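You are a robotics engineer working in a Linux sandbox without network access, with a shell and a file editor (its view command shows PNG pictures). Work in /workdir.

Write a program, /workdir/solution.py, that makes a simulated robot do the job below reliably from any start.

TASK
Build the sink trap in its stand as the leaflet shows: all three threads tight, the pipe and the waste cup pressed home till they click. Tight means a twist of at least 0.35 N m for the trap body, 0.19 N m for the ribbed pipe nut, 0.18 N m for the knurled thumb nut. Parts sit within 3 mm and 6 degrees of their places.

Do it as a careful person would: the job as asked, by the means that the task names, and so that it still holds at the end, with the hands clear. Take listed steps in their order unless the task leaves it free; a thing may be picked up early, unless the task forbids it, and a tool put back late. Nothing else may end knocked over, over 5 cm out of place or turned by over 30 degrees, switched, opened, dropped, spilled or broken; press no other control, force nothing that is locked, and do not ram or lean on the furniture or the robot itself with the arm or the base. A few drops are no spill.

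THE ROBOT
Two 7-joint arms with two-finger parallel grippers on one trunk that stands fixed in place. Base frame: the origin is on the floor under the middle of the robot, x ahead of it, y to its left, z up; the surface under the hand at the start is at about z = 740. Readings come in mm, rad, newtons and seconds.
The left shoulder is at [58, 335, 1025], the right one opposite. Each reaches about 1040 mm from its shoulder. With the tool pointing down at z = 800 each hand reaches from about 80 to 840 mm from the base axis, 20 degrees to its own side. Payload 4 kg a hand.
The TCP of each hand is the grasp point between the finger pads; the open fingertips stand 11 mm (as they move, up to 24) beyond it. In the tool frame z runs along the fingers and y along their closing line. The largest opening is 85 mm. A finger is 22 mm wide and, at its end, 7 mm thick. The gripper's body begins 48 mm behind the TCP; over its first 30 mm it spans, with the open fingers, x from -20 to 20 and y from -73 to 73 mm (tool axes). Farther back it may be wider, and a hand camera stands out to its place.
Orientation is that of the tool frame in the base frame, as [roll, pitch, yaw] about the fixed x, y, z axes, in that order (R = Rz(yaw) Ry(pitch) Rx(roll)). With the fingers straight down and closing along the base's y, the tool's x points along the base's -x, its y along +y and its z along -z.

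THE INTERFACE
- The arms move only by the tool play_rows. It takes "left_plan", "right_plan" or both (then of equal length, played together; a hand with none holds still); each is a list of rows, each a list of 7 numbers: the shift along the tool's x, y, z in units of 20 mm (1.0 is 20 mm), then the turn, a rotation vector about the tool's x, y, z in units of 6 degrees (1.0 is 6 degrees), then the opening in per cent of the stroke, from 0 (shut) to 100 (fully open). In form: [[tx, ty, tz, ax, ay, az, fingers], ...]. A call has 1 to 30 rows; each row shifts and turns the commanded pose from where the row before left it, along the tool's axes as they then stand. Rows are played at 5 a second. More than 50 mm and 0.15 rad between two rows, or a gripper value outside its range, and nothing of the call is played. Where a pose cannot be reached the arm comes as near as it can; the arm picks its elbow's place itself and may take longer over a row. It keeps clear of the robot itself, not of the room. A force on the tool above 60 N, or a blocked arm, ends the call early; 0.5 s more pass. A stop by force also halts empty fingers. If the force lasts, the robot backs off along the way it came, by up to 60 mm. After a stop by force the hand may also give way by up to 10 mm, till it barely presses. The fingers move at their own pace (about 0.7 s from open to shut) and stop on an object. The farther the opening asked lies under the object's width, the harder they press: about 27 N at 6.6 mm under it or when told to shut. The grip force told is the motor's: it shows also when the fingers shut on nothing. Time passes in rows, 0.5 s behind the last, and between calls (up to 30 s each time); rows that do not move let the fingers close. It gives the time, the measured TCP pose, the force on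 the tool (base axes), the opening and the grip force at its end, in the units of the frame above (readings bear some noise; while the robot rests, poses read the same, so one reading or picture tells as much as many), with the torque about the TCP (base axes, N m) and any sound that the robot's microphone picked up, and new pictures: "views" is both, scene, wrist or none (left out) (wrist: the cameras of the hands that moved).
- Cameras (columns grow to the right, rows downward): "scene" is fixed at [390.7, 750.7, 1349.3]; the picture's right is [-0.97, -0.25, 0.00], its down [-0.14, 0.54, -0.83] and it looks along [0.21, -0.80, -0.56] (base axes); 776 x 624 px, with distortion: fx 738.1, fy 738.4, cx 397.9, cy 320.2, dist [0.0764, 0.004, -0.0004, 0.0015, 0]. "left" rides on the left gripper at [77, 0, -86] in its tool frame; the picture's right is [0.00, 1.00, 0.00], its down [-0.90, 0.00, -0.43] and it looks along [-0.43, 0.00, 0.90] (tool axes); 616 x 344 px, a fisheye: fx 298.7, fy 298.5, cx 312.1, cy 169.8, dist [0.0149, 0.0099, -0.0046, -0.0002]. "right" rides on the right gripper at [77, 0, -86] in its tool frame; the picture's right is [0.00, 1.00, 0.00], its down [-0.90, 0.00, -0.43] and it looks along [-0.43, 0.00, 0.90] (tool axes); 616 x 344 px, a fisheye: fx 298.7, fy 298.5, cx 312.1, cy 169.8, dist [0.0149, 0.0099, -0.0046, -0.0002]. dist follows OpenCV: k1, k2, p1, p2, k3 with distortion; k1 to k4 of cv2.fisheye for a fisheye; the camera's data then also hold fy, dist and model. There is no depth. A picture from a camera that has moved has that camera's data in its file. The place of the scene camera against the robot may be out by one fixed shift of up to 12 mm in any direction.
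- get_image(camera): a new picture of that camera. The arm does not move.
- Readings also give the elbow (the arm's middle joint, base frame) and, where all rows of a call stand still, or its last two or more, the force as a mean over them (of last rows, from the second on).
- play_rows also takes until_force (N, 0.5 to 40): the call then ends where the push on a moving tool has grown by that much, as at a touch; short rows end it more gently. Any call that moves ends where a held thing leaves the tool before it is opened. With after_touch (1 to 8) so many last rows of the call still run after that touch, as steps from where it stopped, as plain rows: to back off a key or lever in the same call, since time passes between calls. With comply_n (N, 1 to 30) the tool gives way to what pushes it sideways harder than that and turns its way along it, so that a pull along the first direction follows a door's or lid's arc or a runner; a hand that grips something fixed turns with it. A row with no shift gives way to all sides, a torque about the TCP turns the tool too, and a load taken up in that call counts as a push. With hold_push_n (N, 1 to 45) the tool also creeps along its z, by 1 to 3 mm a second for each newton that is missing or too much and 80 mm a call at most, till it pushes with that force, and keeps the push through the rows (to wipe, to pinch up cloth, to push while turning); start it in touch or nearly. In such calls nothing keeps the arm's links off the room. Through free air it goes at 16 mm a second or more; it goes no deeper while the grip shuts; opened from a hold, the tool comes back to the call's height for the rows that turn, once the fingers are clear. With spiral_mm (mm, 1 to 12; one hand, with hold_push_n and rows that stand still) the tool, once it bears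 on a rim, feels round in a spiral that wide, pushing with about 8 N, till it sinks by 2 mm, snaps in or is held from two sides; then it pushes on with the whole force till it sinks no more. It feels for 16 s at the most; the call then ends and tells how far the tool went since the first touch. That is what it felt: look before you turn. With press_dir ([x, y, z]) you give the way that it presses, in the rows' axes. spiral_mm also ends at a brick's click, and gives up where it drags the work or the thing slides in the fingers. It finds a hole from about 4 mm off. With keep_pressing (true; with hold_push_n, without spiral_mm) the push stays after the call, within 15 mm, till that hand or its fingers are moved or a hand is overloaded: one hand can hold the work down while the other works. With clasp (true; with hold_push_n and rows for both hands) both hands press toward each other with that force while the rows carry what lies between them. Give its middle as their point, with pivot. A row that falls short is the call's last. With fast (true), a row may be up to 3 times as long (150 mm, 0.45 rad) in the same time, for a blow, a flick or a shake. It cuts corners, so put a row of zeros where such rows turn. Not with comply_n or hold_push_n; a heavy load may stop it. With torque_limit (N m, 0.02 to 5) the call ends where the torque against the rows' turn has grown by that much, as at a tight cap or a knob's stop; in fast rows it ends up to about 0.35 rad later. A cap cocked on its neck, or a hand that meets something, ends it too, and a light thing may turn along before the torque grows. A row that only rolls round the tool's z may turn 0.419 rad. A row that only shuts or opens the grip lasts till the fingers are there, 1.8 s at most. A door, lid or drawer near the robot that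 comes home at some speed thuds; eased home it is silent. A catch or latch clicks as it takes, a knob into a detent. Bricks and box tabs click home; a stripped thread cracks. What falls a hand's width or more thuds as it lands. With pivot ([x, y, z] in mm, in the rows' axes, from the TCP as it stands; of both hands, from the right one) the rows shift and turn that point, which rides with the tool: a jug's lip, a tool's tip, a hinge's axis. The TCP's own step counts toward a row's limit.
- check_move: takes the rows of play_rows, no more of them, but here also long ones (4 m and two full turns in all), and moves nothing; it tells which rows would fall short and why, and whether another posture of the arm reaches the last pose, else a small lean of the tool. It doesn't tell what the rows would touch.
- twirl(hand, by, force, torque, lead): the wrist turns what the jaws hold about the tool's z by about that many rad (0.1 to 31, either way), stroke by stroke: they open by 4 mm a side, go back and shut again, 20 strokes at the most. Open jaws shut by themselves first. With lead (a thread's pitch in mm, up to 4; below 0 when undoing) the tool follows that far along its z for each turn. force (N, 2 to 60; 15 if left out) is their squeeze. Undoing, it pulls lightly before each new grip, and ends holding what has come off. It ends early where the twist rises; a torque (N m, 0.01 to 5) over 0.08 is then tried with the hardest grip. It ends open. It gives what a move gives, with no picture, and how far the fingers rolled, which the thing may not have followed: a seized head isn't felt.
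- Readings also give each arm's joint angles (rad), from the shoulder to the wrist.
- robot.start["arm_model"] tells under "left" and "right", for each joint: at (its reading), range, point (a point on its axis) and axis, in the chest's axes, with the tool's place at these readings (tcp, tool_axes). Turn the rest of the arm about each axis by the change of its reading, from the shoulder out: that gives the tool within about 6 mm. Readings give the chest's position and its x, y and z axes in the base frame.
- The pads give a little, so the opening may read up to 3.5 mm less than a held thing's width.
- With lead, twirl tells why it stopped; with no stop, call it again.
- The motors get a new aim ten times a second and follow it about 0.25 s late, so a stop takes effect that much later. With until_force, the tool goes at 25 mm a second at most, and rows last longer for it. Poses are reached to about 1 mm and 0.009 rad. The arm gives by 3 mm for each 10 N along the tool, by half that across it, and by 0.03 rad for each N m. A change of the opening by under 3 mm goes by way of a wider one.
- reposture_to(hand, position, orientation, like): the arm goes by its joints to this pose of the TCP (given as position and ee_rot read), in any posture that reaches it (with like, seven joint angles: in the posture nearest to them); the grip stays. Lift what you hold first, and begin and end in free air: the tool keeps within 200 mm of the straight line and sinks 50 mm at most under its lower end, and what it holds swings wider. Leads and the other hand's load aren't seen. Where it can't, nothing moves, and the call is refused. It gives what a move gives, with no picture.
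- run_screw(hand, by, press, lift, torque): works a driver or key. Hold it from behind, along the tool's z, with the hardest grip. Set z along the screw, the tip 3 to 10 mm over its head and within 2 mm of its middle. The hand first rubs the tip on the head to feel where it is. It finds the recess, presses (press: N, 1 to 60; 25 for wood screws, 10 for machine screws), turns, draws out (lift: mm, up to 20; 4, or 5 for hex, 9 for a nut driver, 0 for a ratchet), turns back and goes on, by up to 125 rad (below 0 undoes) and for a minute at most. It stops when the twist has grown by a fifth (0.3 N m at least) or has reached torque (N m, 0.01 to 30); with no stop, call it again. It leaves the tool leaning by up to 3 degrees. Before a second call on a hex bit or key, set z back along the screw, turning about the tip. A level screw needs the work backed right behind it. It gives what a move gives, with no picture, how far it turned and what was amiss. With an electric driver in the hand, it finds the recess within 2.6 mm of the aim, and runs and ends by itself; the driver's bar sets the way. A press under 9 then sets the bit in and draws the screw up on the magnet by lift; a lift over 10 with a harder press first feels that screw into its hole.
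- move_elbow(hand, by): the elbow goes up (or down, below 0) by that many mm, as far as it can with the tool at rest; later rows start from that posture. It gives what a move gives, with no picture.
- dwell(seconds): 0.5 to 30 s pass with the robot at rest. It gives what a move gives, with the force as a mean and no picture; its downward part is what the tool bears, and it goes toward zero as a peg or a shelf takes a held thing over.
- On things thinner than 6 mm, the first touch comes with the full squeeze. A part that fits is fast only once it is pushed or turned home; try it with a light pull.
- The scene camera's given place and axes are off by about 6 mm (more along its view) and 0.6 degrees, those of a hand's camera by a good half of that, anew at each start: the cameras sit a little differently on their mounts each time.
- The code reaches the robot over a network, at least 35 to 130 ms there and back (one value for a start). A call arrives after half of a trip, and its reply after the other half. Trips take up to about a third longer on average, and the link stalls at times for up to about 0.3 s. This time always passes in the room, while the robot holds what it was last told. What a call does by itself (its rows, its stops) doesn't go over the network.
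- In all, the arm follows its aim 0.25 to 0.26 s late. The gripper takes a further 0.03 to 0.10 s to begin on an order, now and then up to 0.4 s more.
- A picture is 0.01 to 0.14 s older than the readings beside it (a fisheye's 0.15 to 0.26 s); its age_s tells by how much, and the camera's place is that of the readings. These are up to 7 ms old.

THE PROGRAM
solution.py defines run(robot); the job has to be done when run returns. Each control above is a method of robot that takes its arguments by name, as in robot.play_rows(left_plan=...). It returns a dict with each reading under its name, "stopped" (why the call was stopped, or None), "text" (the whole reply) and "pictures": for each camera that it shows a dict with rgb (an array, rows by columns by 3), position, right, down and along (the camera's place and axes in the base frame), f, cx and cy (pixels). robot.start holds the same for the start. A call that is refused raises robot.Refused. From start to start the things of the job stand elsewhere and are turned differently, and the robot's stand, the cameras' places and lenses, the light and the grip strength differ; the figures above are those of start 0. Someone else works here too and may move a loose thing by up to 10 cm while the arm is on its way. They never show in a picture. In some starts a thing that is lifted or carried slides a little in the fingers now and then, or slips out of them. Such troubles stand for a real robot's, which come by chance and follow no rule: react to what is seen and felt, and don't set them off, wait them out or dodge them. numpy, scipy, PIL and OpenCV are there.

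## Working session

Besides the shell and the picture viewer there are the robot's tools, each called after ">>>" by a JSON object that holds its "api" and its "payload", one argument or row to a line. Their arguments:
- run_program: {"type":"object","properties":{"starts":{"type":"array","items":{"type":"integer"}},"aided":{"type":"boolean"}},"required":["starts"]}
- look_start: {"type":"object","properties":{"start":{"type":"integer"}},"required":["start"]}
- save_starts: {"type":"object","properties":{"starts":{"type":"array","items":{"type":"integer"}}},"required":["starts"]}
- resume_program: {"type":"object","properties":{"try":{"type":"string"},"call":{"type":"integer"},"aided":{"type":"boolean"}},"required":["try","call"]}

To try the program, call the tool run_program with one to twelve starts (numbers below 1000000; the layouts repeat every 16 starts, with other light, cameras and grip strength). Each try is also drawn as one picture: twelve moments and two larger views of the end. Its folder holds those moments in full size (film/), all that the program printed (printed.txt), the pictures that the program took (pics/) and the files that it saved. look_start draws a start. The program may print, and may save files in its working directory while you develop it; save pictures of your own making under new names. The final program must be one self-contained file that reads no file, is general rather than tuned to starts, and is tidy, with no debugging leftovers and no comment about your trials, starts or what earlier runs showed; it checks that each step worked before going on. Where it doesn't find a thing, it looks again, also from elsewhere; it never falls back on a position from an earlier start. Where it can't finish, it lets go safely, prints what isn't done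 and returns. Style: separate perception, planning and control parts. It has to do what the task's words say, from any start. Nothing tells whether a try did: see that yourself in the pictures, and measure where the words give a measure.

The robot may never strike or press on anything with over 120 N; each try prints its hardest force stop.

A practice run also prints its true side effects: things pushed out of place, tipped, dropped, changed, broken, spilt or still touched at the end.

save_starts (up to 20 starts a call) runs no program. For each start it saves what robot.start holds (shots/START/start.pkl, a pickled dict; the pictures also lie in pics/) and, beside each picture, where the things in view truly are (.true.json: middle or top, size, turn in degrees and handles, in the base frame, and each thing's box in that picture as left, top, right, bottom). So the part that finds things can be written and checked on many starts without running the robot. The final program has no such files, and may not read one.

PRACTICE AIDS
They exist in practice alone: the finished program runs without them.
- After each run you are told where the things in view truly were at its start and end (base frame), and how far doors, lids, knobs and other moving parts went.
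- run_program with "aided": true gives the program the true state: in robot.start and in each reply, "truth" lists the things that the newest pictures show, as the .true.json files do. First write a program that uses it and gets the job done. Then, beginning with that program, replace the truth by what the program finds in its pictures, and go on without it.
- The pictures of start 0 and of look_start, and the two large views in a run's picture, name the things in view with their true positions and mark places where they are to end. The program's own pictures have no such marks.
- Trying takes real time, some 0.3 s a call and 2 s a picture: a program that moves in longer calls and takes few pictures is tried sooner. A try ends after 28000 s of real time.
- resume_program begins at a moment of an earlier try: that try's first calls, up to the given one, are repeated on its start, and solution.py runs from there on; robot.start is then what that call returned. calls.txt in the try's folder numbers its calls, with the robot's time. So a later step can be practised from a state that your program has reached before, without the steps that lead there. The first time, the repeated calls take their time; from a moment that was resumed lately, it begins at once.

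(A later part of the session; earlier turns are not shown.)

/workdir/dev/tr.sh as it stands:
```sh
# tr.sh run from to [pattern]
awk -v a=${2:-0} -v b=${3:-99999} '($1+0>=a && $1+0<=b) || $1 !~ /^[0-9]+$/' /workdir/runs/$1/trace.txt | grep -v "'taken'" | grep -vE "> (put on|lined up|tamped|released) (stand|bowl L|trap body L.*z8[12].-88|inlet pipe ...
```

>>> {"api": "run_program", "payload": {
  "starts": [96,97,98,100,101,103,104,105,106,107,109,110],
  "aided": true
}}

```text
start 96: the program ran to its end; ended at 1175 s after 595 calls; force stops 0; side effects: none; picture: runs/048_start96/film.png
truly, at the start (base frame, mm): trap stand middle [565.0, -65.0, 769.0], turned -33.0 degrees; trap bowl middle [773.0, 216.0, 778.0], turned 50.0 degrees; bowl seal middle [705.0, 120.0, 756.0], turned -90.0 degrees; pipe seal middle [745.0, -190.0, 757.0], turned -90.0 degrees; sink gasket middle [650.0, -310.0, 756.0], turned -90.0 degrees; steel waste flange middle [450.0, -363.0, 748.0], turned 76.0 degrees; trap body middle [698.0, 350.0, 781.0], turned -34.0 degrees; inlet pipe middle [439.0, 100.0, 755.0], turned -89.0 degrees; ribbed pipe nut middle [734.0, -337.0, 756.0], turned -82.0 degrees; waste cup middle [822.0, -306.0, 768.0], turned 94.0 degrees; knurled thumb nut middle [783.0, 1.0, 762.0], turned 110.0 degrees; green drying board middle [655.0, -40.0, 747.0], turned -90.0 degrees
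truly, at the end (base frame, mm): trap stand middle [559.0, -2.0, 769.0], turned -91.0 degrees; trap bowl middle [559.0, -2.0, 798.0], turned 12.0 degrees; bowl seal middle [559.0, -3.0, 819.0], turned -126.0 degrees; steel waste flange middle [559.0, -2.0, 967.0], turned 107.0 degrees; trap body middle [558.0, -13.0, 855.0], turned -93.0 degrees; waste cup middle [559.0, -2.0, 951.0], turned 124.0 degrees; knurled thumb nut middle [559.0, -2.0, 978.0], turned 97.0 degrees
The trap is built.
time 1175.3 cpu 133 calls 595 pics 83 MB 197

start 97: the program ran to its end; ended at 1059 s after 534 calls; force stops 0; side effects: none; picture: runs/048_start97/film.png
truly, at the start (base frame, mm): trap stand middle [605.0, 41.0, 769.0], turned 24.0 degrees; trap bowl middle [649.0, 457.0, 778.0], turned -68.0 degrees; bowl seal middle [705.0, 220.0, 756.0], turned -90.0 degrees; pipe seal middle [745.0, -90.0, 757.0], turned -90.0 degrees; sink gasket middle [650.0, -210.0, 756.0], turned -90.0 degrees; steel waste flange middle [534.0, -130.0, 754.0], turned -126.0 degrees; trap body middle [474.0, 228.0, 777.0], turned 156.0 degrees; inlet pipe middle [740.0, 303.0, 786.0], turned -132.0 degrees; ribbed pipe nut middle [416.0, 60.0, 749.0], turned 8.0 degrees; waste cup middle [773.0, -163.0, 771.0], turned 122.0 degrees; knurled thumb nut middle [677.0, -153.0, 762.0], turned -1.0 degrees; green drying board middle [655.0, 60.0, 747.0], turned -90.0 degrees
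truly, at the end (base frame, mm): trap stand middle [560.0, -1.0, 769.0], turned 90.0 degrees; trap bowl middle [560.0, 0.0, 798.0], turned -157.0 degrees; bowl seal middle [560.0, 0.0, 819.0], turned -154.0 degrees; pipe seal middle [561.0, 0.0, 892.0], turned 2.0 degrees; sink gasket middle [560.0, 0.0, 970.0], turned -63.0 degrees; steel waste flange middle [561.0, 0.0, 967.0], turned -139.0 degrees; trap body middle [560.0, 10.0, 855.0], turned 90.0 degrees; inlet pipe middle [560.0, 0.0, 904.0], turned -163.0 degrees; ribbed pipe nut middle [560.0, 0.0, 890.0], turned -43.0 degrees; waste cup middle [560.0, 0.0, 951.0], turned 137.0 degrees; knurled thumb nut middle [560.0, 0.0, 978.0], turned 3.0 degrees
The trap is built.
time 1058.4 cpu 97 calls 534 pics 68 MB 195

start 98: the program ran to its end; ended at 1349 s after 759 calls; force stops 0; side effects: none; picture: runs/048_start98/film.png
truly, at the start (base frame, mm): trap stand middle [459.0, -188.0, 766.0], turned 70.0 degrees; trap bowl middle [484.0, 186.0, 775.0], turned 117.0 degrees; bowl seal middle [705.0, 170.0, 756.0], turned -90.0 degrees; pipe seal middle [745.0, -140.0, 757.0], turned -90.0 degrees; sink gasket middle [650.0, -260.0, 756.0], turned -90.0 degrees; steel waste flange middle [792.0, -329.0, 754.0], turned 7.0 degrees; trap body middle [693.0, 287.0, 781.0], turned 179.0 degrees; inlet pipe middle [771.0, 134.0, 786.0], turned 50.0 degrees; ribbed pipe nut middle [669.0, -160.0, 756.0], turned 93.0 degrees; waste cup middle [693.0, -358.0, 771.0], turned -171.0 degrees; knurled thumb nut middle [778.0, -201.0, 762.0], turned 53.0 degrees; green drying board middle [655.0, 10.0, 747.0], turned -90.0 degrees
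truly, at the end (base frame, mm): trap stand middle [560.0, 1.0, 769.0], turned 90.0 degrees; trap bowl middle [560.0, 0.0, 798.0], turned 50.0 degrees; bowl seal middle [560.0, 0.0, 819.0], turned -163.0 degrees; sink gasket middle [560.0, 1.0, 970.0], turned -64.0 degrees; steel waste flange middle [559.0, 1.0, 967.0], turned 39.0 degrees; trap body middle [560.0, 11.0, 855.0], turned 90.0 degrees; inlet pipe middle [560.0, 0.0, 904.0], turned 36.0 degrees; ribbed pipe nut middle [560.0, 0.0, 890.0], turned 60.0 degrees; waste cup middle [560.0, 0.0, 951.0], turned 145.0 degrees; knurled thumb nut middle [560.0, 0.0, 978.0], turned 161.0 degrees
While trying to put on the thumb nut: the thumb nut left the fingers.
While trying to put on the thumb nut: the thumb nut left the fingers.
While trying to put on the thumb nut: a move was stopped: stopped in row 14 (right hand): the arm was blocked (upper arm on something outside); the commanded pose is now the measured one.
The trap is built.
time 1349.0 cpu 116 calls 759 pics 94 MB 196

start 100: the program ran to its end; ended at 1123 s after 581 calls; force stops 0; side effects: none; picture: runs/048_start100/film.png
truly, at the start (base frame, mm): trap stand middle [559.0, -164.0, 769.0], turned 84.0 degrees; trap bowl middle [720.0, -40.0, 778.0], turned 6.0 degrees; bowl seal middle [657.0, 128.0, 756.0], turned -91.0 degrees; pipe seal middle [693.0, -183.0, 757.0], turned -91.0 degrees; sink gasket middle [597.0, -302.0, 756.0], turned -91.0 degrees; steel waste flange middle [467.0, -339.0, 754.0], turned -104.0 degrees; trap body middle [540.0, 193.0, 781.0], turned -22.0 degrees; inlet pipe middle [710.0, 230.0, 786.0], turned -153.0 degrees; ribbed pipe nut middle [435.0, 28.0, 754.0], turned 168.0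 degrees; waste cup middle [705.0, -390.0, 771.0], turned -22.0 degrees; knurled thumb nut middle [541.0, -368.0, 762.0], turned 70.0 degrees; green drying board middle [605.0, -32.0, 747.0], turned -91.0 degrees
truly, at the end (base frame, mm): trap stand middle [560.0, -1.0, 769.0], turned 90.0 degrees; trap bowl middle [561.0, -1.0, 798.0], turned -41.0 degrees; bowl seal middle [561.0, -1.0, 819.0], turned -176.0 degrees; pipe seal middle [561.0, -1.0, 892.0], turned -71.0 degrees; sink gasket middle [562.0, -1.0, 970.0], turned -72.0 degrees; steel waste flange middle [561.0, -1.0, 967.0], turned -85.0 degrees; trap body middle [561.0, -11.0, 855.0], turned -90.0 degrees; inlet pipe middle [561.0, -1.0, 904.0], turned 179.0 degrees; ribbed pipe nut middle [561.0, -1.0, 890.0], turned 111.0 degrees; waste cup middle [561.0, -1.0, 951.0], turned -50.0 degrees; knurled thumb nut middle [561.0, -1.0, 978.0], turned 74.0 degrees; linen tray middle [570.0, 690.0, 754.0], turned -90.0 degrees
While trying to put on the bowl seal: the bowl seal was not gripped well.
While trying to put on the pipe seal: a move was stopped: stopped in row 1 (right hand): the held thing left the tool; the commanded pose is now the measured one.
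The trap is built.
time 1123.0 cpu 92 calls 581 pics 75 MB 197

start 101: the program ran to its end; ended at 1078 s after 558 calls; force stops 0; side effects: none; picture: runs/048_start101/film.png
truly, at the start (base frame, mm): trap stand middle [655.0, -40.0, 769.0], turned -90.0 degrees; trap bowl middle [776.0, -82.0, 778.0], turned 4.0 degrees; bowl seal middle [705.0, 120.0, 756.0], turned -90.0 degrees; pipe seal middle [745.0, -190.0, 757.0], turned -90.0 degrees; sink gasket middle [650.0, -310.0, 756.0], turned -90.0 degrees; steel waste flange middle [381.0, -124.0, 748.0], turned -56.0 degrees; trap body middle [536.0, 277.0, 781.0], turned -100.0 degrees; inlet pipe middle [702.0, 201.0, 786.0], turned -158.0 degrees; ribbed pipe nut middle [594.0, -190.0, 756.0], turned 18.0 degrees; waste cup middle [754.0, -395.0, 771.0], turned -102.0 degrees; knurled thumb nut middle [534.0, -15.0, 762.0], turned -167.0 degrees; green drying board middle [655.0, -40.0, 747.0], turned -90.0 degrees
truly, at the end (base frame, mm): trap stand middle [426.0, 46.0, 762.0], turned -90.0 degrees; trap bowl middle [426.0, 46.0, 791.0], turned 96.0 degrees; bowl seal middle [426.0, 46.0, 812.0], turned -61.0 degrees; steel waste flange middle [427.0, 46.0, 960.0], turned -36.0 degrees; trap body middle [426.0, 35.0, 848.0], turned -91.0 degrees; inlet pipe middle [426.0, 46.0, 897.0], turned 171.0 degrees; ribbed pipe nut middle [426.0, 46.0, 883.0], turned 37.0 degrees; waste cup middle [426.0, 46.0, 944.0], turned -54.0 degrees; knurled thumb nut middle [426.0, 46.0, 971.0], turned -159.0 degrees
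The trap is built.
time 1078.1 cpu 91 calls 558 pics 69 MB 195

start 103: the program ran to its end; ended at 1155 s after 649 calls; force stops 0; side effects: none; picture: runs/048_start103/film.png
truly, at the start (base frame, mm): trap stand middle [640.0, -32.0, 769.0], turned 178.0 degrees; trap bowl middle [771.0, 318.0, 778.0], turned 145.0 degrees; bowl seal middle [705.0, 120.0, 756.0], turned -90.0 degrees; pipe seal middle [745.0, -190.0, 757.0], turned -90.0 degrees; sink gasket middle [650.0, -310.0, 756.0], turned -90.0 degrees; steel waste flange middle [766.0, -369.0, 754.0], turned 118.0 degrees; trap body middle [478.0, 16.0, 778.0], turned -88.0 degrees; inlet pipe middle [505.0, 259.0, 786.0], turned -21.0 degrees; ribbed pipe nut middle [576.0, -178.0, 756.0], turned -101.0 degrees; waste cup middle [786.0, -81.0, 771.0], turned -24.0 degrees; knurled thumb nut middle [832.0, -283.0, 753.0], turned 83.0 degrees; green drying board middle [655.0, -40.0, 747.0], turned -90.0 degrees
truly, at the end (base frame, mm): trap stand middle [426.0, -119.0, 762.0], turned -90.0 degrees; trap bowl middle [425.0, -119.0, 791.0], turned 101.0 degrees; bowl seal middle [425.0, -120.0, 812.0], turned -133.0 degrees; sink gasket middle [425.0, -119.0, 963.0], turned -55.0 degrees; steel waste flange middle [425.0, -119.0, 960.0], turned 149.0 degrees; trap body middle [425.0, -130.0, 848.0], turned -91.0 degrees; inlet pipe middle [425.0, -119.0, 897.0], turned -53.0 degrees; ribbed pipe nut middle [425.0, -119.0, 883.0], turned -87.0 degrees; waste cup middle [425.0, -119.0, 944.0], turned -25.0 degrees; knurled thumb nut middle [425.0, -119.0, 971.0], turned -156.0 degrees
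While trying to put on the thumb nut: the thumb nut left the fingers.
The trap is built.
time 1154.5 cpu 114 calls 649 pics 83 MB 196

start 104: the program ran to its end; ended at 1203 s after 657 calls; force stops 0; side effects: none; picture: runs/048_start104/film.png
truly, at the start (base frame, mm): trap stand middle [608.0, 34.0, 769.0], turned -95.0 degrees; trap bowl middle [768.0, -50.0, 778.0], turned -131.0 degrees; bowl seal middle [705.0, 170.0, 756.0], turned -90.0 degrees; pipe seal middle [745.0, -140.0, 757.0], turned -90.0 degrees; sink gasket middle [650.0, -260.0, 756.0], turned -90.0 degrees; steel waste flange middle [566.0, -354.0, 754.0], turned -167.0 degrees; trap body middle [466.0, 109.0, 776.0], turned 172.0 degrees; inlet pipe middle [447.0, 249.0, 755.0], turned 88.0 degrees; ribbed pipe nut middle [374.0, -43.0, 749.0], turned -57.0 degrees; waste cup middle [786.0, -338.0, 771.0], turned 90.0 degrees; knurled thumb nut middle [796.0, -126.0, 762.0], turned 13.0 degrees; green drying board middle [655.0, 10.0, 747.0], turned -90.0 degrees
truly, at the end (base frame, mm): trap stand middle [591.0, 1.0, 769.0], turned -90.0 degrees; trap bowl middle [591.0, 1.0, 798.0], turned 164.0 degrees; bowl seal middle [590.0, 1.0, 819.0], turned 177.0 degrees; sink gasket middle [591.0, 1.0, 970.0], turned -52.0 degrees; steel waste flange middle [591.0, 1.0, 967.0], turned -137.0 degrees; trap body middle [591.0, 12.0, 855.0], turned 88.0 degrees; ribbed pipe nut middle [591.0, 1.0, 890.0], turned -149.0 degrees; waste cup middle [591.0, 1.0, 951.0], turned 122.0 degrees
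While trying to put on the waste cup: the waste cup left the fingers.
The trap is built.
time 1203.2 cpu 109 calls 657 pics 85 MB 198

start 105: the program ran to its end; ended at 1162 s after 649 calls; force stops 0; side effects: none; picture: runs/048_start105/film.png
truly, at the start (base frame, mm): trap stand middle [451.0, -63.0, 766.0], turned 178.0 degrees; trap bowl middle [766.0, 333.0, 778.0], turned -170.0 degrees; bowl seal middle [705.0, 120.0, 756.0], turned -90.0 degrees; pipe seal middle [745.0, -190.0, 757.0], turned -90.0 degrees; sink gasket middle [650.0, -310.0, 756.0], turned -90.0 degrees; steel waste flange middle [613.0, -179.0, 754.0], turned -116.0 degrees; trap body middle [569.0, 299.0, 781.0], turned -170.0 degrees; inlet pipe middle [807.0, 23.0, 786.0], turned 100.0 degrees; ribbed pipe nut middle [628.0, 88.0, 756.0], turned 64.0 degrees; waste cup middle [696.0, -398.0, 771.0], turned -16.0 degrees; knurled thumb nut middle [781.0, -243.0, 762.0], turned -25.0 degrees; green drying board middle [655.0, -40.0, 747.0], turned -90.0 degrees
truly, at the end (base frame, mm): trap stand middle [544.0, -30.0, 769.0], turned 90.0 degrees; trap bowl middle [543.0, -31.0, 798.0], turned 98.0 degrees; bowl seal middle [543.0, -31.0, 819.0], turned 179.0 degrees; pipe seal middle [543.0, -31.0, 892.0], turned -47.0 degrees; sink gasket middle [543.0, -31.0, 970.0], turned -48.0 degrees; steel waste flange middle [542.0, -31.0, 967.0], turned -98.0 degrees; trap body middle [543.0, -20.0, 855.0], turned 89.0 degrees; inlet pipe middle [543.0, -31.0, 904.0], turned 99.0 degrees; ribbed pipe nut middle [543.0, -31.0, 890.0], turned 5.0 degrees; waste cup middle [543.0, -31.0, 951.0], turned -14.0 degrees; knurled thumb nut middle [543.0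, -31.0, 978.0], turned -4.0 degrees
While trying to put on the bowl: the bowl left the fingers.
The trap is built.
time 1162.0 cpu 103 calls 649 pics 79 MB 196

start 106: the program ran to its end; ended at 1308 s after 744 calls; force stops 0; side effects: none; picture: runs/048_start106/film.png
truly, at the start (base frame, mm): trap stand middle [653.0, 26.0, 769.0], turned 91.0 degrees; trap bowl middle [546.0, 242.0, 778.0], turned -179.0 degrees; bowl seal middle [705.0, 220.0, 756.0], turned -90.0 degrees; pipe seal middle [745.0, -90.0, 757.0], turned -90.0 degrees; sink gasket middle [650.0, -210.0, 756.0], turned -90.0 degrees; steel waste flange middle [737.0, -251.0, 754.0], turned -72.0 degrees; trap body middle [495.0, 124.0, 781.0], turned -176.0 degrees; inlet pipe middle [390.0, 202.0, 779.0], turned 89.0 degrees; ribbed pipe nut middle [496.0, -176.0, 756.0], turned -69.0 degrees; waste cup middle [778.0, 40.0, 771.0], turned -128.0 degrees; knurled thumb nut middle [445.0, -3.0, 756.0], turned 139.0 degrees; green drying board middle [655.0, 60.0, 747.0], turned -90.0 degrees
truly, at the end (base frame, mm): trap stand middle [577.0, 1.0, 769.0], turned 89.0 degrees; trap bowl middle [577.0, 0.0, 798.0], turned 74.0 degrees; bowl seal middle [577.0, 0.0, 819.0], turned 165.0 degrees; steel waste flange middle [577.0, 0.0, 967.0], turned -39.0 degrees; trap body middle [577.0, 10.0, 855.0], turned 89.0 degrees; waste cup middle [577.0, 0.0, 951.0], turned -125.0 degrees; knurled thumb nut middle [577.0, 0.0, 978.0], turned -53.0 degrees
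While trying to put on the thumb nut: the thumb nut left the fingers.
While trying to put on the thumb nut: the thumb nut left the fingers.
While trying to put on the thumb nut: the thumb nut does not go in.
The trap is built.
time 1308.3 cpu 119 calls 744 pics 109 MB 197

start 107: the program ran to its end; ended at 1206 s after 647 calls; force stops 0; side effects: none; picture: runs/048_start107/film.png
truly, at the start (base frame, mm): trap stand middle [526.0, 17.0, 769.0], turned -110.0 degrees; trap bowl middle [570.0, 227.0, 778.0], turned -16.0 degrees; bowl seal middle [655.0, 170.0, 756.0], turned -90.0 degrees; pipe seal middle [695.0, -140.0, 757.0], turned -90.0 degrees; sink gasket middle [600.0, -260.0, 756.0], turned -90.0 degrees; steel waste flange middle [461.0, -322.0, 754.0], turned -159.0 degrees; trap body middle [622.0, 380.0, 781.0], turned -116.0 degrees; inlet pipe middle [705.0, 92.0, 786.0], turned -175.0 degrees; ribbed pipe nut middle [763.0, -271.0, 756.0], turned -30.0 degrees; waste cup middle [606.0, -356.0, 771.0], turned -157.0 degrees; knurled thumb nut middle [659.0, -203.0, 762.0], turned 101.0 degrees; green drying board middle [605.0, 10.0, 747.0], turned -90.0 degrees; sink trap leaflet middle [884.0, 26.0, 873.0], turned -92.0 degrees
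truly, at the end (base frame, mm): trap stand middle [528.0, 15.0, 769.0], turned -112.0 degrees; trap bowl middle [529.0, 15.0, 798.0], turned 20.0 degrees; bowl seal middle [529.0, 15.0, 819.0], turned -54.0 degrees; pipe seal middle [529.0, 15.0, 892.0], turned -63.0 degrees; sink gasket middle [529.0, 14.0, 970.0], turned -66.0 degrees; steel waste flange middle [529.0, 15.0, 967.0], turned -131.0 degrees; trap body middle [525.0, 5.0, 855.0], turned -112.0 degrees; inlet pipe middle [529.0, 15.0, 904.0], turned 175.0 degrees; ribbed pipe nut middle [529.0, 15.0, 890.0], turned -74.0 degrees; waste cup middle [529.0, 15.0, 951.0], turned 172.0 degrees; knurled thumb nut middle [529.0, 15.0, 978.0], turned 104.0 degrees
While trying to set up the stand: the stand left the fingers.
While trying to put on the trap body: the trap body left the fingers.
The trap is built.
time 1205.6 cpu 121 calls 647 pics 90 MB 195

start 109: the program ran to its end; ended at 1093 s after 619 calls; force stops 0; side effects: none; picture: runs/048_start109/film.png
truly, at the start (base frame, mm): trap stand middle [527.0, 66.0, 769.0], turned 1.0 degrees; trap bowl middle [355.0, 122.0, 771.0], turned 161.0 degrees; bowl seal middle [655.0, 170.0, 756.0], turned -90.0 degrees; pipe seal middle [695.0, -140.0, 757.0], turned -90.0 degrees; sink gasket middle [600.0, -260.0, 756.0], turned -90.0 degrees; steel waste flange middle [701.0, -261.0, 754.0], turned -85.0 degrees; trap body middle [544.0, 224.0, 781.0], turned 86.0 degrees; inlet pipe middle [614.0, 351.0, 786.0], turned -24.0 degrees; ribbed pipe nut middle [605.0, -111.0, 756.0], turned 156.0 degrees; waste cup middle [424.0, -75.0, 764.0], turned 34.0 degrees; knurled thumb nut middle [392.0, -197.0, 755.0], turned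 -59.0 degrees; green drying board middle [605.0, 10.0, 747.0], turned -90.0 degrees
truly, at the end (base frame, mm): trap stand middle [526.0, 66.0, 769.0], turned 1.0 degrees; trap bowl middle [525.0, 65.0, 798.0], turned 65.0 degrees; bowl seal middle [525.0, 65.0, 819.0], turned 177.0 degrees; sink gasket middle [525.0, 65.0, 970.0], turned -41.0 degrees; steel waste flange middle [525.0, 66.0, 967.0], turned -41.0 degrees; trap body middle [535.0, 65.0, 855.0], turned 0.0 degrees; inlet pipe middle [525.0, 65.0, 904.0], turned -55.0 degrees; ribbed pipe nut middle [525.0, 65.0, 890.0], turned 111.0 degrees; waste cup middle [525.0, 65.0, 951.0], turned -12.0 degrees; knurled thumb nut middle [525.0, 65.0, 978.0], turned 40.0 degrees
The trap is built.
time 1093.0 cpu 78 calls 619 pics 79 MB 216

start 110: the program ran to its end; ended at 1219 s after 652 calls; force stops 0; side effects: none; picture: runs/048_start110/film.png
truly, at the start (base frame, mm): trap stand middle [637.0, -10.0, 769.0], turned -70.0 degrees; trap bowl middle [492.0, 228.0, 778.0], turned -117.0 degrees; bowl seal middle [655.0, 170.0, 756.0], turned -90.0 degrees; pipe seal middle [695.0, -140.0, 757.0], turned -90.0 degrees; sink gasket middle [600.0, -260.0, 756.0], turned -90.0 degrees; steel waste flange middle [756.0, -259.0, 754.0], turned -99.0 degrees; trap body middle [667.0, 331.0, 781.0], turned -108.0 degrees; inlet pipe middle [742.0, 167.0, 786.0], turned -89.0 degrees; ribbed pipe nut middle [384.0, 13.0, 749.0], turned 30.0 degrees; waste cup middle [622.0, -347.0, 771.0], turned -46.0 degrees; knurled thumb nut middle [394.0, 96.0, 755.0], turned -122.0 degrees; green drying board middle [605.0, 10.0, 747.0], turned -90.0 degrees
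truly, at the end (base frame, mm): trap stand middle [530.0, -1.0, 769.0], turned -90.0 degrees; trap bowl middle [530.0, -1.0, 798.0], turned -81.0 degrees; bowl seal middle [531.0, -1.0, 819.0], turned -66.0 degrees; sink gasket middle [530.0, -1.0, 970.0], turned -54.0 degrees; steel waste flange middle [530.0, -1.0, 967.0], turned -67.0 degrees; trap body middle [530.0, -11.0, 855.0], turned -90.0 degrees; inlet pipe middle [530.0, -1.0, 904.0], turned -103.0 degrees; ribbed pipe nut middle [530.0, -1.0, 890.0], turned -59.0 degrees; waste cup middle [530.0, -1.0, 951.0], turned -72.0 degrees; knurled thumb nut middle [530.0, -1.0, 978.0], turned 113.0 degrees
The trap is built.
time 1218.8 cpu 96 calls 652 pics 79 MB 196
```

```bash
cd /workdir; grep -c "leant" runs/048*/trace.txt | grep -v ":0"; grep -h "heard: \(pop\|crack\|thud\)'\]$" runs/048*/trace.txt | grep '!' | wc -l
```

```text
runs/048_start98/trace.txt:1
2
```

```bash
cd /workdir; W=250 sh dev/tr.sh 048_start98 0 9999 | awk '/== put on the thumb nut/{p=1} /== tighten the thumb nut/{p=0} p' | grep -v "found" | head -60
```

```text
 878 #492 == put on the thumb nut
 878 #492 grasp thumb nut ('right', P([778.1 -201.6 789.9] y-165 l[5. -1.]), 6, 44.5)
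 884 #496 again thumb nut L([780.2 -202.1 748.5] t3.1 y0) a1561 s0.90 e0.88
 884 #496 > close thumb nut L([780.3 -201.2 747.] t0.0 y0) err [2.3 -0.2 0.5] T(778 -201 z747-778 t0 y53)
 895 #504 gripped thumb nut 28.0 24.4 [-0.4 0.4 -0.9] [-0.3 0.3 -0.5]
 896 #505 > lifted thumb nut L([778.9 -199.2 780.1] t0.0 y0) err [1.9 0.8 -0.4] T(777 -200 z780-811 t0 y53)
 899 #506 ! ['heard: thud', 'stopped in row 10 (right hand): the held thing left the tool; the commanded pose is now the measured one']
 899 #506 PRINT While trying to put on the thumb nut: the thumb nut left the fingers.
 908 #512 == put on the thumb nut
 933 #530 > located thumb nut L([703. -162.2 748.2] t2.1 y-0) err [1.4 -1.2 1.7] T(701 -161 z747-778 t0 y66)
 933 #530 grasp thumb nut ('right', P([701.5 -162.1 789.2] y-165 l[2. -0.]), 0, 44.5)
 943 #535 again thumb nut L([702.1 -162.2 748.2] t2.7 y-0) a1543 s0.88 e0.84
 943 #535 > close thumb nut L([702.1 -162.2 748.2] t2.7 y-0) err [1.7 -0.8 1.7] T(701 -161 z747-778 t0 y66)
 955 #543 gripped thumb nut 28.0 24.0 [-0.7 -0.3 -0.8] [0.3 0.4 0.5]
 956 #544 > lifted thumb nut L([702.4 -162.1 780.2] t2.6 y0) err [1.9 0.3 0.7] T(701 -162 z779-811 t1 y66)
 959 #545 ! ['heard: thud', 'stopped in row 8 (right hand): the held thing left the tool; the commanded pose is now the measured one']
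 959 #545 PRINT While trying to put on the thumb nut: the thumb nut left the fingers.
 969 #551 == put on the thumb nut
 994 #569 > located thumb nut L([671.2 -111.4 778.] t178.9 y-180) err [2. -1.3 0.5] T(669 -110 z747-778 t180 y-110)
 994 #569 grasp thumb nut None
 994 #574 grasp thumb nut ('right', P([662.7 -111.4 774.2] y-180 l[37. 1.]), 142, 44.5)
1004 #579 again thumb nut L([670.5 -111.3 778.7] t178.6 y-180) a857 s0.79 e0.71
1004 #579 > close thumb nut L([670.9 -111.3 778.] t180.0 y-180) err [1.9 -1.3 0.5] T(669 -110 z747-778 t180 y-110)
1019 #592 gripped thumb nut 27.9 24.1 [-0.4 -0.2 0.4] [0. 0.2 0.5]
1020 #593 > lifted thumb nut L([670.1 -111.6 813.5] t179.6 y180) err [1. 0.4 -0.] T(669 -112 z782-813 t180 y-110)
1020 #594 set down thumb nut P([670.1 -229.9 774.7] y-270 l[0. 40.])
1027 #596 elbow right [16.1 120.2 41.6] -> [0.5 13.7 -1.1] room 186
1028 #598 in hand thumb nut [-0. -0.4 -0.3] [-0.2 -0.3 0.] edges 0.38 -> 0.38
1028 #599 set down thumb nut P([669.7 -229.6 774.4] y-270 l[0. 40.])
1033 #601 touched [-0. 1.5 -0.9]
1035 #603 > set down thumb nut L([670. -233.6 756.8] t78.0 y-92) err [-0.9 6.6 0.] T(671 -225 z738-782 t78 y-176)
1035 #603 grasp thumb nut None
1042 #609 grasp thumb nut ('right', P([670.2 -202.4 776.7] y-90 l[-0. -26.]), 52, 44.5)
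1051 #614 again thumb nut L([672.4 -235.6 759.3] t79.2 y-86) a450 s0.24 e0.46
1051 #614 > close thumb nut L([672.4 -235.6 759.3] t79.2 y-86) err [1.6 4.7 2.2] T(671 -225 z738-782 t78 y-176)
1066 #626 gripped thumb nut 27.9 23.8 [-0.8 0.4 -1.1] [0.6 -0.1 -0.8]
1067 #627 > lifted thumb nut L([672.7 -234.8 795.3] t79.3 y-87) err [-0.1 4.4 2.2] T(673 -224 z775-818 t78 y-176)
1067 #628 set down thumb nut P([670. -212.1 781.8] y-90 l[0. 52.])
1071 #629 ! ['the right upper arm leant on something, up to 38 N', 'hardest press of base, trunk or arm so far: 31 N', 'stops so far: 1', 'stopped in row 14 (right hand): the arm was blocked (upper arm on something outside); the commanded pose is now
1071 #629 PRINT While trying to put on the thumb nut: a move was stopped: stopped in row 14 (right hand): the arm was blocked (upper arm on something outside); the commanded pose is now the measured one.
1074 #630 ! ['hardest press of base, trunk or arm so far: 31 N', 'stops so far: 1']
1075 #631 ! ['hardest press of base, trunk or arm so far: 31 N', 'stops so far: 1']
1076 #632 ! ['hardest press of base, trunk or arm so far: 31 N', 'stops so far: 1']
1076 #632 == put on the thumb nut
1078 #633 ! ['hardest press of base, trunk or arm so far: 31 N', 'stops so far: 1']
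1078 #633 elbow right [12.9 147.2 66.] -> [6.5 52.9 5.9] room 152
1079 #634 ! ['hardest press of base, trunk or arm so far: 31 N', 'stops so far: 1']
1081 #635 ! ['hardest press of base, trunk or arm so far: 31 N', 'stops so far: 1']
1083 #636 ! ['hardest press of base, trunk or arm so far: 31 N', 'stops so far: 1']
1083 #637 in hand thumb nut [-0. 0. -0.1] [-0. 0. -0.] edges 0.29 -> 0.29
1083 #637 upright waste flange [-0.7 -0.6 -0.1] yaw 0.0 edges 0.71/104
1083 #637 > tower waste flange L([561.5 -0.9 960.] t0.0 y30) err [1.5 -1.9 0.5] T(560 1 z960-975 t0 y38)
1085 #638 ! ['hardest press of base, trunk or arm so far: 31 N', 'stops so far: 1']
1086 #639 ! ['hardest press of base, trunk or arm so far: 31 N', 'stops so far: 1']
1087 #640 ! ['hardest press of base, trunk or arm so far: 31 N', 'stops so far: 1']
1088 #641 ! ['hardest press of base, trunk or arm so far: 31 N', 'stops so far: 1']
1089 #642 ! ['hardest press of base, trunk or arm so far: 31 N', 'stops so far: 1']
1090 #643 ! ['hardest press of base, trunk or arm so far: 31 N', 'stops so far: 1']
1090 #643 > lined up thumb nut L([561.1 0. 983.7] t0.3 y-124) err [-0.9 -1. 4.2] T(562 1 z978-1011 t2 y171)
1090 #643 > lined up waste flange L([561.5 -0.9 960.] t0.0 y30) err [1.5 -1.9 0.5] T(560 1 z960-975 t0 y38)
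```

```bash
cd /workdir && W=200 sh dev/tr.sh 048_start106 0 9999 | awk '/== put on the thumb nut/{p=1} /== tighten the thumb nut/{p=0} p' | grep -v "found\|upright\|tower" | head -70; W=200 sh dev/tr.sh 048_start104 0 9999 | tail -14
```

```text
 759 #419 == put on the thumb nut
 759 #419 grasp thumb nut ('right', P([445.1 -2.5 781.8] y-150 l[2. -1.]), 0, 44.5)
 763 #423 again thumb nut L([445.2 -3.7 740.6] t5.7 y-0) a979 s0.56 e0.68
 763 #423 > close thumb nut L([445.2 -3.7 740.6] t5.7 y-0) err [1.4 0.2 0.] T(445 -3 z740-771 t0 y139)
 763 #423 grasp thumb nut ('right', P([448.5 -1.4 781.4] y-120 l[-5. -3.]), 0, 44.5)
 768 #427 again thumb nut L([445.5 -3.1 740.2] t3.9 y-0) a894 s0.49 e0.70
 768 #427 > close thumb nut L([445.5 -3.1 740.2] t3.9 y-0) err [1.3 0.6 -0.3] T(445 -3 z740-771 t0 y139)
 775 #431 gripped thumb nut 28.2 29.1 [0.1 0.2 0.] [0.4 0.2 -0.8]
 776 #432 > lifted thumb nut L([445. -3.2 775.5] t4.2 y-0) err [1. 1.4 -0.] T(445 -4 z775-806 t0 y140)
 778 #433 ! ['heard: thud', 'stopped in row 9 (right hand): the held thing left the tool; the commanded pose is now the measured one']
 778 #433 PRINT While trying to put on the thumb nut: the thumb nut left the fingers.
 788 #439 == put on the thumb nut
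 817 #462 > located thumb nut L([490.4 -24.1 738.4] t0.3 y0) err [0.3 -0.1 -5.1] T(490 -24 z739-779 t154 y0)
 817 #462 grasp thumb nut ('left', P([490.2 -24. 779.4] y-0 l[0. -0.]), 0, 44.5)
 831 #466 again thumb nut L([493.4 -23.6 737.5] t8.0 y0) a1211 s0.73 e0.71
 831 #466 > close thumb nut L([493.4 -23.6 737.5] t8.0 y0) err [1.3 -0.2 -6.1] T(490 -24 z739-779 t154 y0)
 837 #469 gripped thumb nut 27.5 28.9 [-0.3 -0.4 0.2] [-0.6 0.4 0.2]
 838 #470 > lifted thumb nut L([492.9 -23.2 772.8] t7.9 y0) err [1.9 0.2 -6.8] T(489 -24 z775-815 t154 y0)
 842 #471 ! ['stopped in row 14 (left hand): the held thing left the tool; the commanded pose is now the measured one']
 842 #471 PRINT While trying to put on the thumb nut: the thumb nut left the fingers.
 852 #477 == put on the thumb nut
 868 #489 elbow right [-7.6 74.3 8.5] -> [-2.3 20.4 1.3] room 181
 883 #501 > located thumb nut L([380.6 85.2 772.] t178.7 y-180) err [1. 0.1 1.5] T(380 85 z740-771 t180 y56)
 883 #501 grasp thumb nut None
 883 #506 grasp thumb nut ('left', P([386.7 91.2 768.2] y225 l[-26. -27.]), 142, 44.5)
 891 #510 again thumb nut L([380.5 85. 770.9] t179.2 y-180) a-120 s-0.08 e0.56
 891 #510 > close thumb nut L([380.4 84.9 771.] t180.0 y-180) err [0.4 -0.1 0.5] T(380 85 z740-771 t180 y56)
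 903 #521 gripped thumb nut 27.6 28.2 [0.3 -0.1 1.2] [-0.5 -0.1 2.2]
 904 #522 > lifted thumb nut L([380.1 84.8 804.8] t179.6 y-180) err [0.2 -0.1 0.3] T(380 85 z774-805 t180 y56)
 904 #523 set down thumb nut P([404.7 110.7 767.6] y240 l[20. 35.])
 908 #525 in hand thumb nut [-0.1 0.4 1.2] [0.1 0.2 0.] edges 0.44 -> 0.44
 908 #526 set down thumb nut P([404. 110.3 768.6] y240 l[20. 34.])
 912 #528 touched [0.1 -0.1 -1.1]
 914 #530 > set down thumb nut L([402.5 106.8 749.8] t78.0 y138) err [4.1 8. 0.] T(406 112 z734-772 t78 y-157)
 914 #530 grasp thumb nut None
 919 #533 grasp thumb nut ('left', P([420.9 138.9 765.] y60 l[-26. -45.]), 26, 44.5)
 927 #537 again thumb nut L([401.4 103.3 755.2] t89.1 y149) a-638 s-0.35 e0.35
 936 #541 > located thumb nut L([402.7 96.6 749.9] t75.6 y84) err [1.5 -1.1 0.7] T(406 112 z734-772 t78 y-157)
 936 #542 grasp thumb nut ('left', P([414.6 132. 765.3] y71 l[-18. -53.]), 20, 44.5)
 942 #546 again thumb nut L([402.4 96.9 748.4] t71.4 y94) a-330 s-0.17 e0.45
 942 #546 > close thumb nut L([402.4 96.9 748.4] t71.4 y94) err [1.4 -1.3 0.3] T(406 112 z734-772 t78 y-157)
 951 #552 gripped thumb nut 29.0 28.7 [-0.3 -0.3 -0.2] [-0.2 0. -0.7]
 952 #553 > lifted thumb nut L([402.1 97.2 782.7] t71.4 y94) err [1.2 -1. -0.4] T(406 112 z768-807 t78 y-158)
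 952 #553 set down thumb nut P([414.9 137.1 779.6] y150 l[-17. 10.])
 957 #555 in hand thumb nut [-0. 0.1 0.4] [-0. -0.3 -0.] edges 0.34 -> 0.34
 957 #555 set down thumb nut P([414.9 137.1 779.6] y150 l[-17. 10.])
 961 #557 touched [0.4 0.7 1.2]
 963 #559 > set down thumb nut L([410.5 140.7 740.] t0.0 y158) err [0.5 3.7 -0.5] T(410 137 z740-771 t0 y-42)
 963 #559 grasp thumb nut ('left', P([410.5 140.7 781.] y150 l[0. 0.]), 0, 44.5)
 966 #563 again thumb nut L([409.4 139.3 739.] t7.7 y158) a760 s0.43 e0.58
 966 #563 > close thumb nut L([409.4 139.3 739.] t7.7 y158) err [0.1 0.4 -1.7] T(410 137 z740-771 t0 y-42)
 976 #569 gripped thumb nut 28.3 28.7 [-0.3 -0.2 0.4] [0.8 -0.3 0.2]
 977 #570 > lifted thumb nut L([410.3 139.5 774.1] t7.7 y159) err [0.1 0.5 -1.6] T(411 137 z775-806 t0 y-42)
 980 #572 in hand thumb nut [-7.7 -0.1 -0.4] [0. -17.8 -0.] edges 0.53 -> 0.70
 986 #578 > lined up thumb nut L([577.4 1. 982.4] t0.3 y158) err [-1.5 2. -2.1] T(579 -1 z980-1020 t24 y-43)
 986 #578 > lined up waste flange L([577.5 0.7 960.] t0.0 y30) err [0.5 -0.3 0.5] T(577 1 z960-975 t0 y-42)
 988 #579 first touch [0.5 -0.4 12.4] [-0.4 0. 0.3] ['heard: thud']
 988 #579 inserted thumb nut gap 6.4 [-0.4 0. 0.3] ['heard: thud']
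 991 #582 in hand thumb nut [0.3 -0. 0.5] [0. 0.5 0.] edges 0.51 -> 0.51
 995 #586 > lined up thumb nut L([577.6 0.9 982.9] t0.3 y158) err [-1.4 0.8 -2.6] T(579 0 z981-1022 t23 y-43)
 995 #586 > lined up waste flange L([577.7 0.7 960.] t0.0 y30) err [0.7 -0.3 0.5] T(577 1 z960-975 t0 y-42)
 997 #587 first touch [0.2 0.3 12.] [-0.4 -0.6 0.] ['heard: thud']
 997 #587 inserted thumb nut gap 6.0 [-0.4 -0.6 0.] ['heard: thud']
1000 #590 in hand thumb nut [0.1 0.1 0.1] [-0. 0.2 -0.] edges 0.54 -> 0.54
1006 #596 > lined up thumb nut L([575.9 0.9 982.9] t0.3 y158) err [-1.2 0.9 -3.6] T(577 0 z981-1022 t23 y-43)
1006 #596 > lined up waste flange L([577.8 0.6 960.] t0.0 y30) err [0.8 -0.4 0.5] T(577 1 z960-975 t0 y-42)
1008 #597 first touch [0.2 0.1 12.] [-0.8 -0.5 0.7] ['heard: thud']
1008 #597 inserted thumb nut gap 6.0 [-0.8 -0.5 0.7] ['heard: thud']
1011 #600 in hand thumb nut [0.3 0.1 0.2] [-0. 0.5 0.] edges 0.50 -> 0.50
1014 #603 > lined up thumb nut L([579.5 -0.2 982.7] t0.1 y158) err [-0.5 0.8 -2.8] T(580 -1 z981-1021 t23 y-43)
1166 #641 shut 27.5 23.4 [0.6 -0.5 0.4] [-0. 0. 0.] []
1166 #642 stroke 2/90 True dz -0.1 [0.4 0.5 0.] [0.1 0. -0.2] 27.5 [] T(590 1 z963-994 t0 y14)
1185 #649 turning left 0
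1185 #649 == turn the outlet along the stand
1188 #651 upright trap body [-0.9 -0.6 0.] yaw -1.3 edges 0.68/94
1188 #651 > tower trap body L([589.9 0.4 821.] t0.0 y88) err [-0.7 -1.1 0.] T(591 2 z821-889 t0 y88)
1188 #651 upright stand [0.4 0.6 0.] yaw 0.0 edges 0.66/138
1188 #651 outlet off by -0.9 T(591 2 z821-889 t0 y88) T(591 1 z747-791 t0 y-90)
1188 #651 == press the snaps home
1190 #653 upright thumb nut [-0.2 0.5 0.] yaw 0.0 edges 0.90/38
1190 #653 > tower thumb nut L([589.7 0.9 963.] t0.0 y-13) err [-1.3 -0.1 0.5] T(591 1 z963-994 t0 y14)
1199 #655 pressed -0.6 [-0.4 -1. 1.] []
1200 #656 == take the hands clear
1203 #657 PRINT The trap is built.
```

```bash
cd /workdir; ls; wc -l src/*; cat dev/build.sh
```

```text
dev
final.py
lib.py
pics
runs
shots
solution.py
src
start0
w
    25 src/a_head.py
   221 src/c_geom.py
   163 src/d_parts.py
   238 src/e_view.py
   325 src/f_find.py
   569 src/g_plan.py
   181 src/h_control.py
   585 src/i_job.py
  2307 total
cd /workdir
cat src/[a-z]_*.py dev/hooks.py > lib.py
cat src/[a-z]_*.py | grep -v '#dev$' > final.py
if [ "$1" = final ]; then cp final.py solution.py; else cp lib.py solution.py; fi
python3 -c "import lib, final"
```

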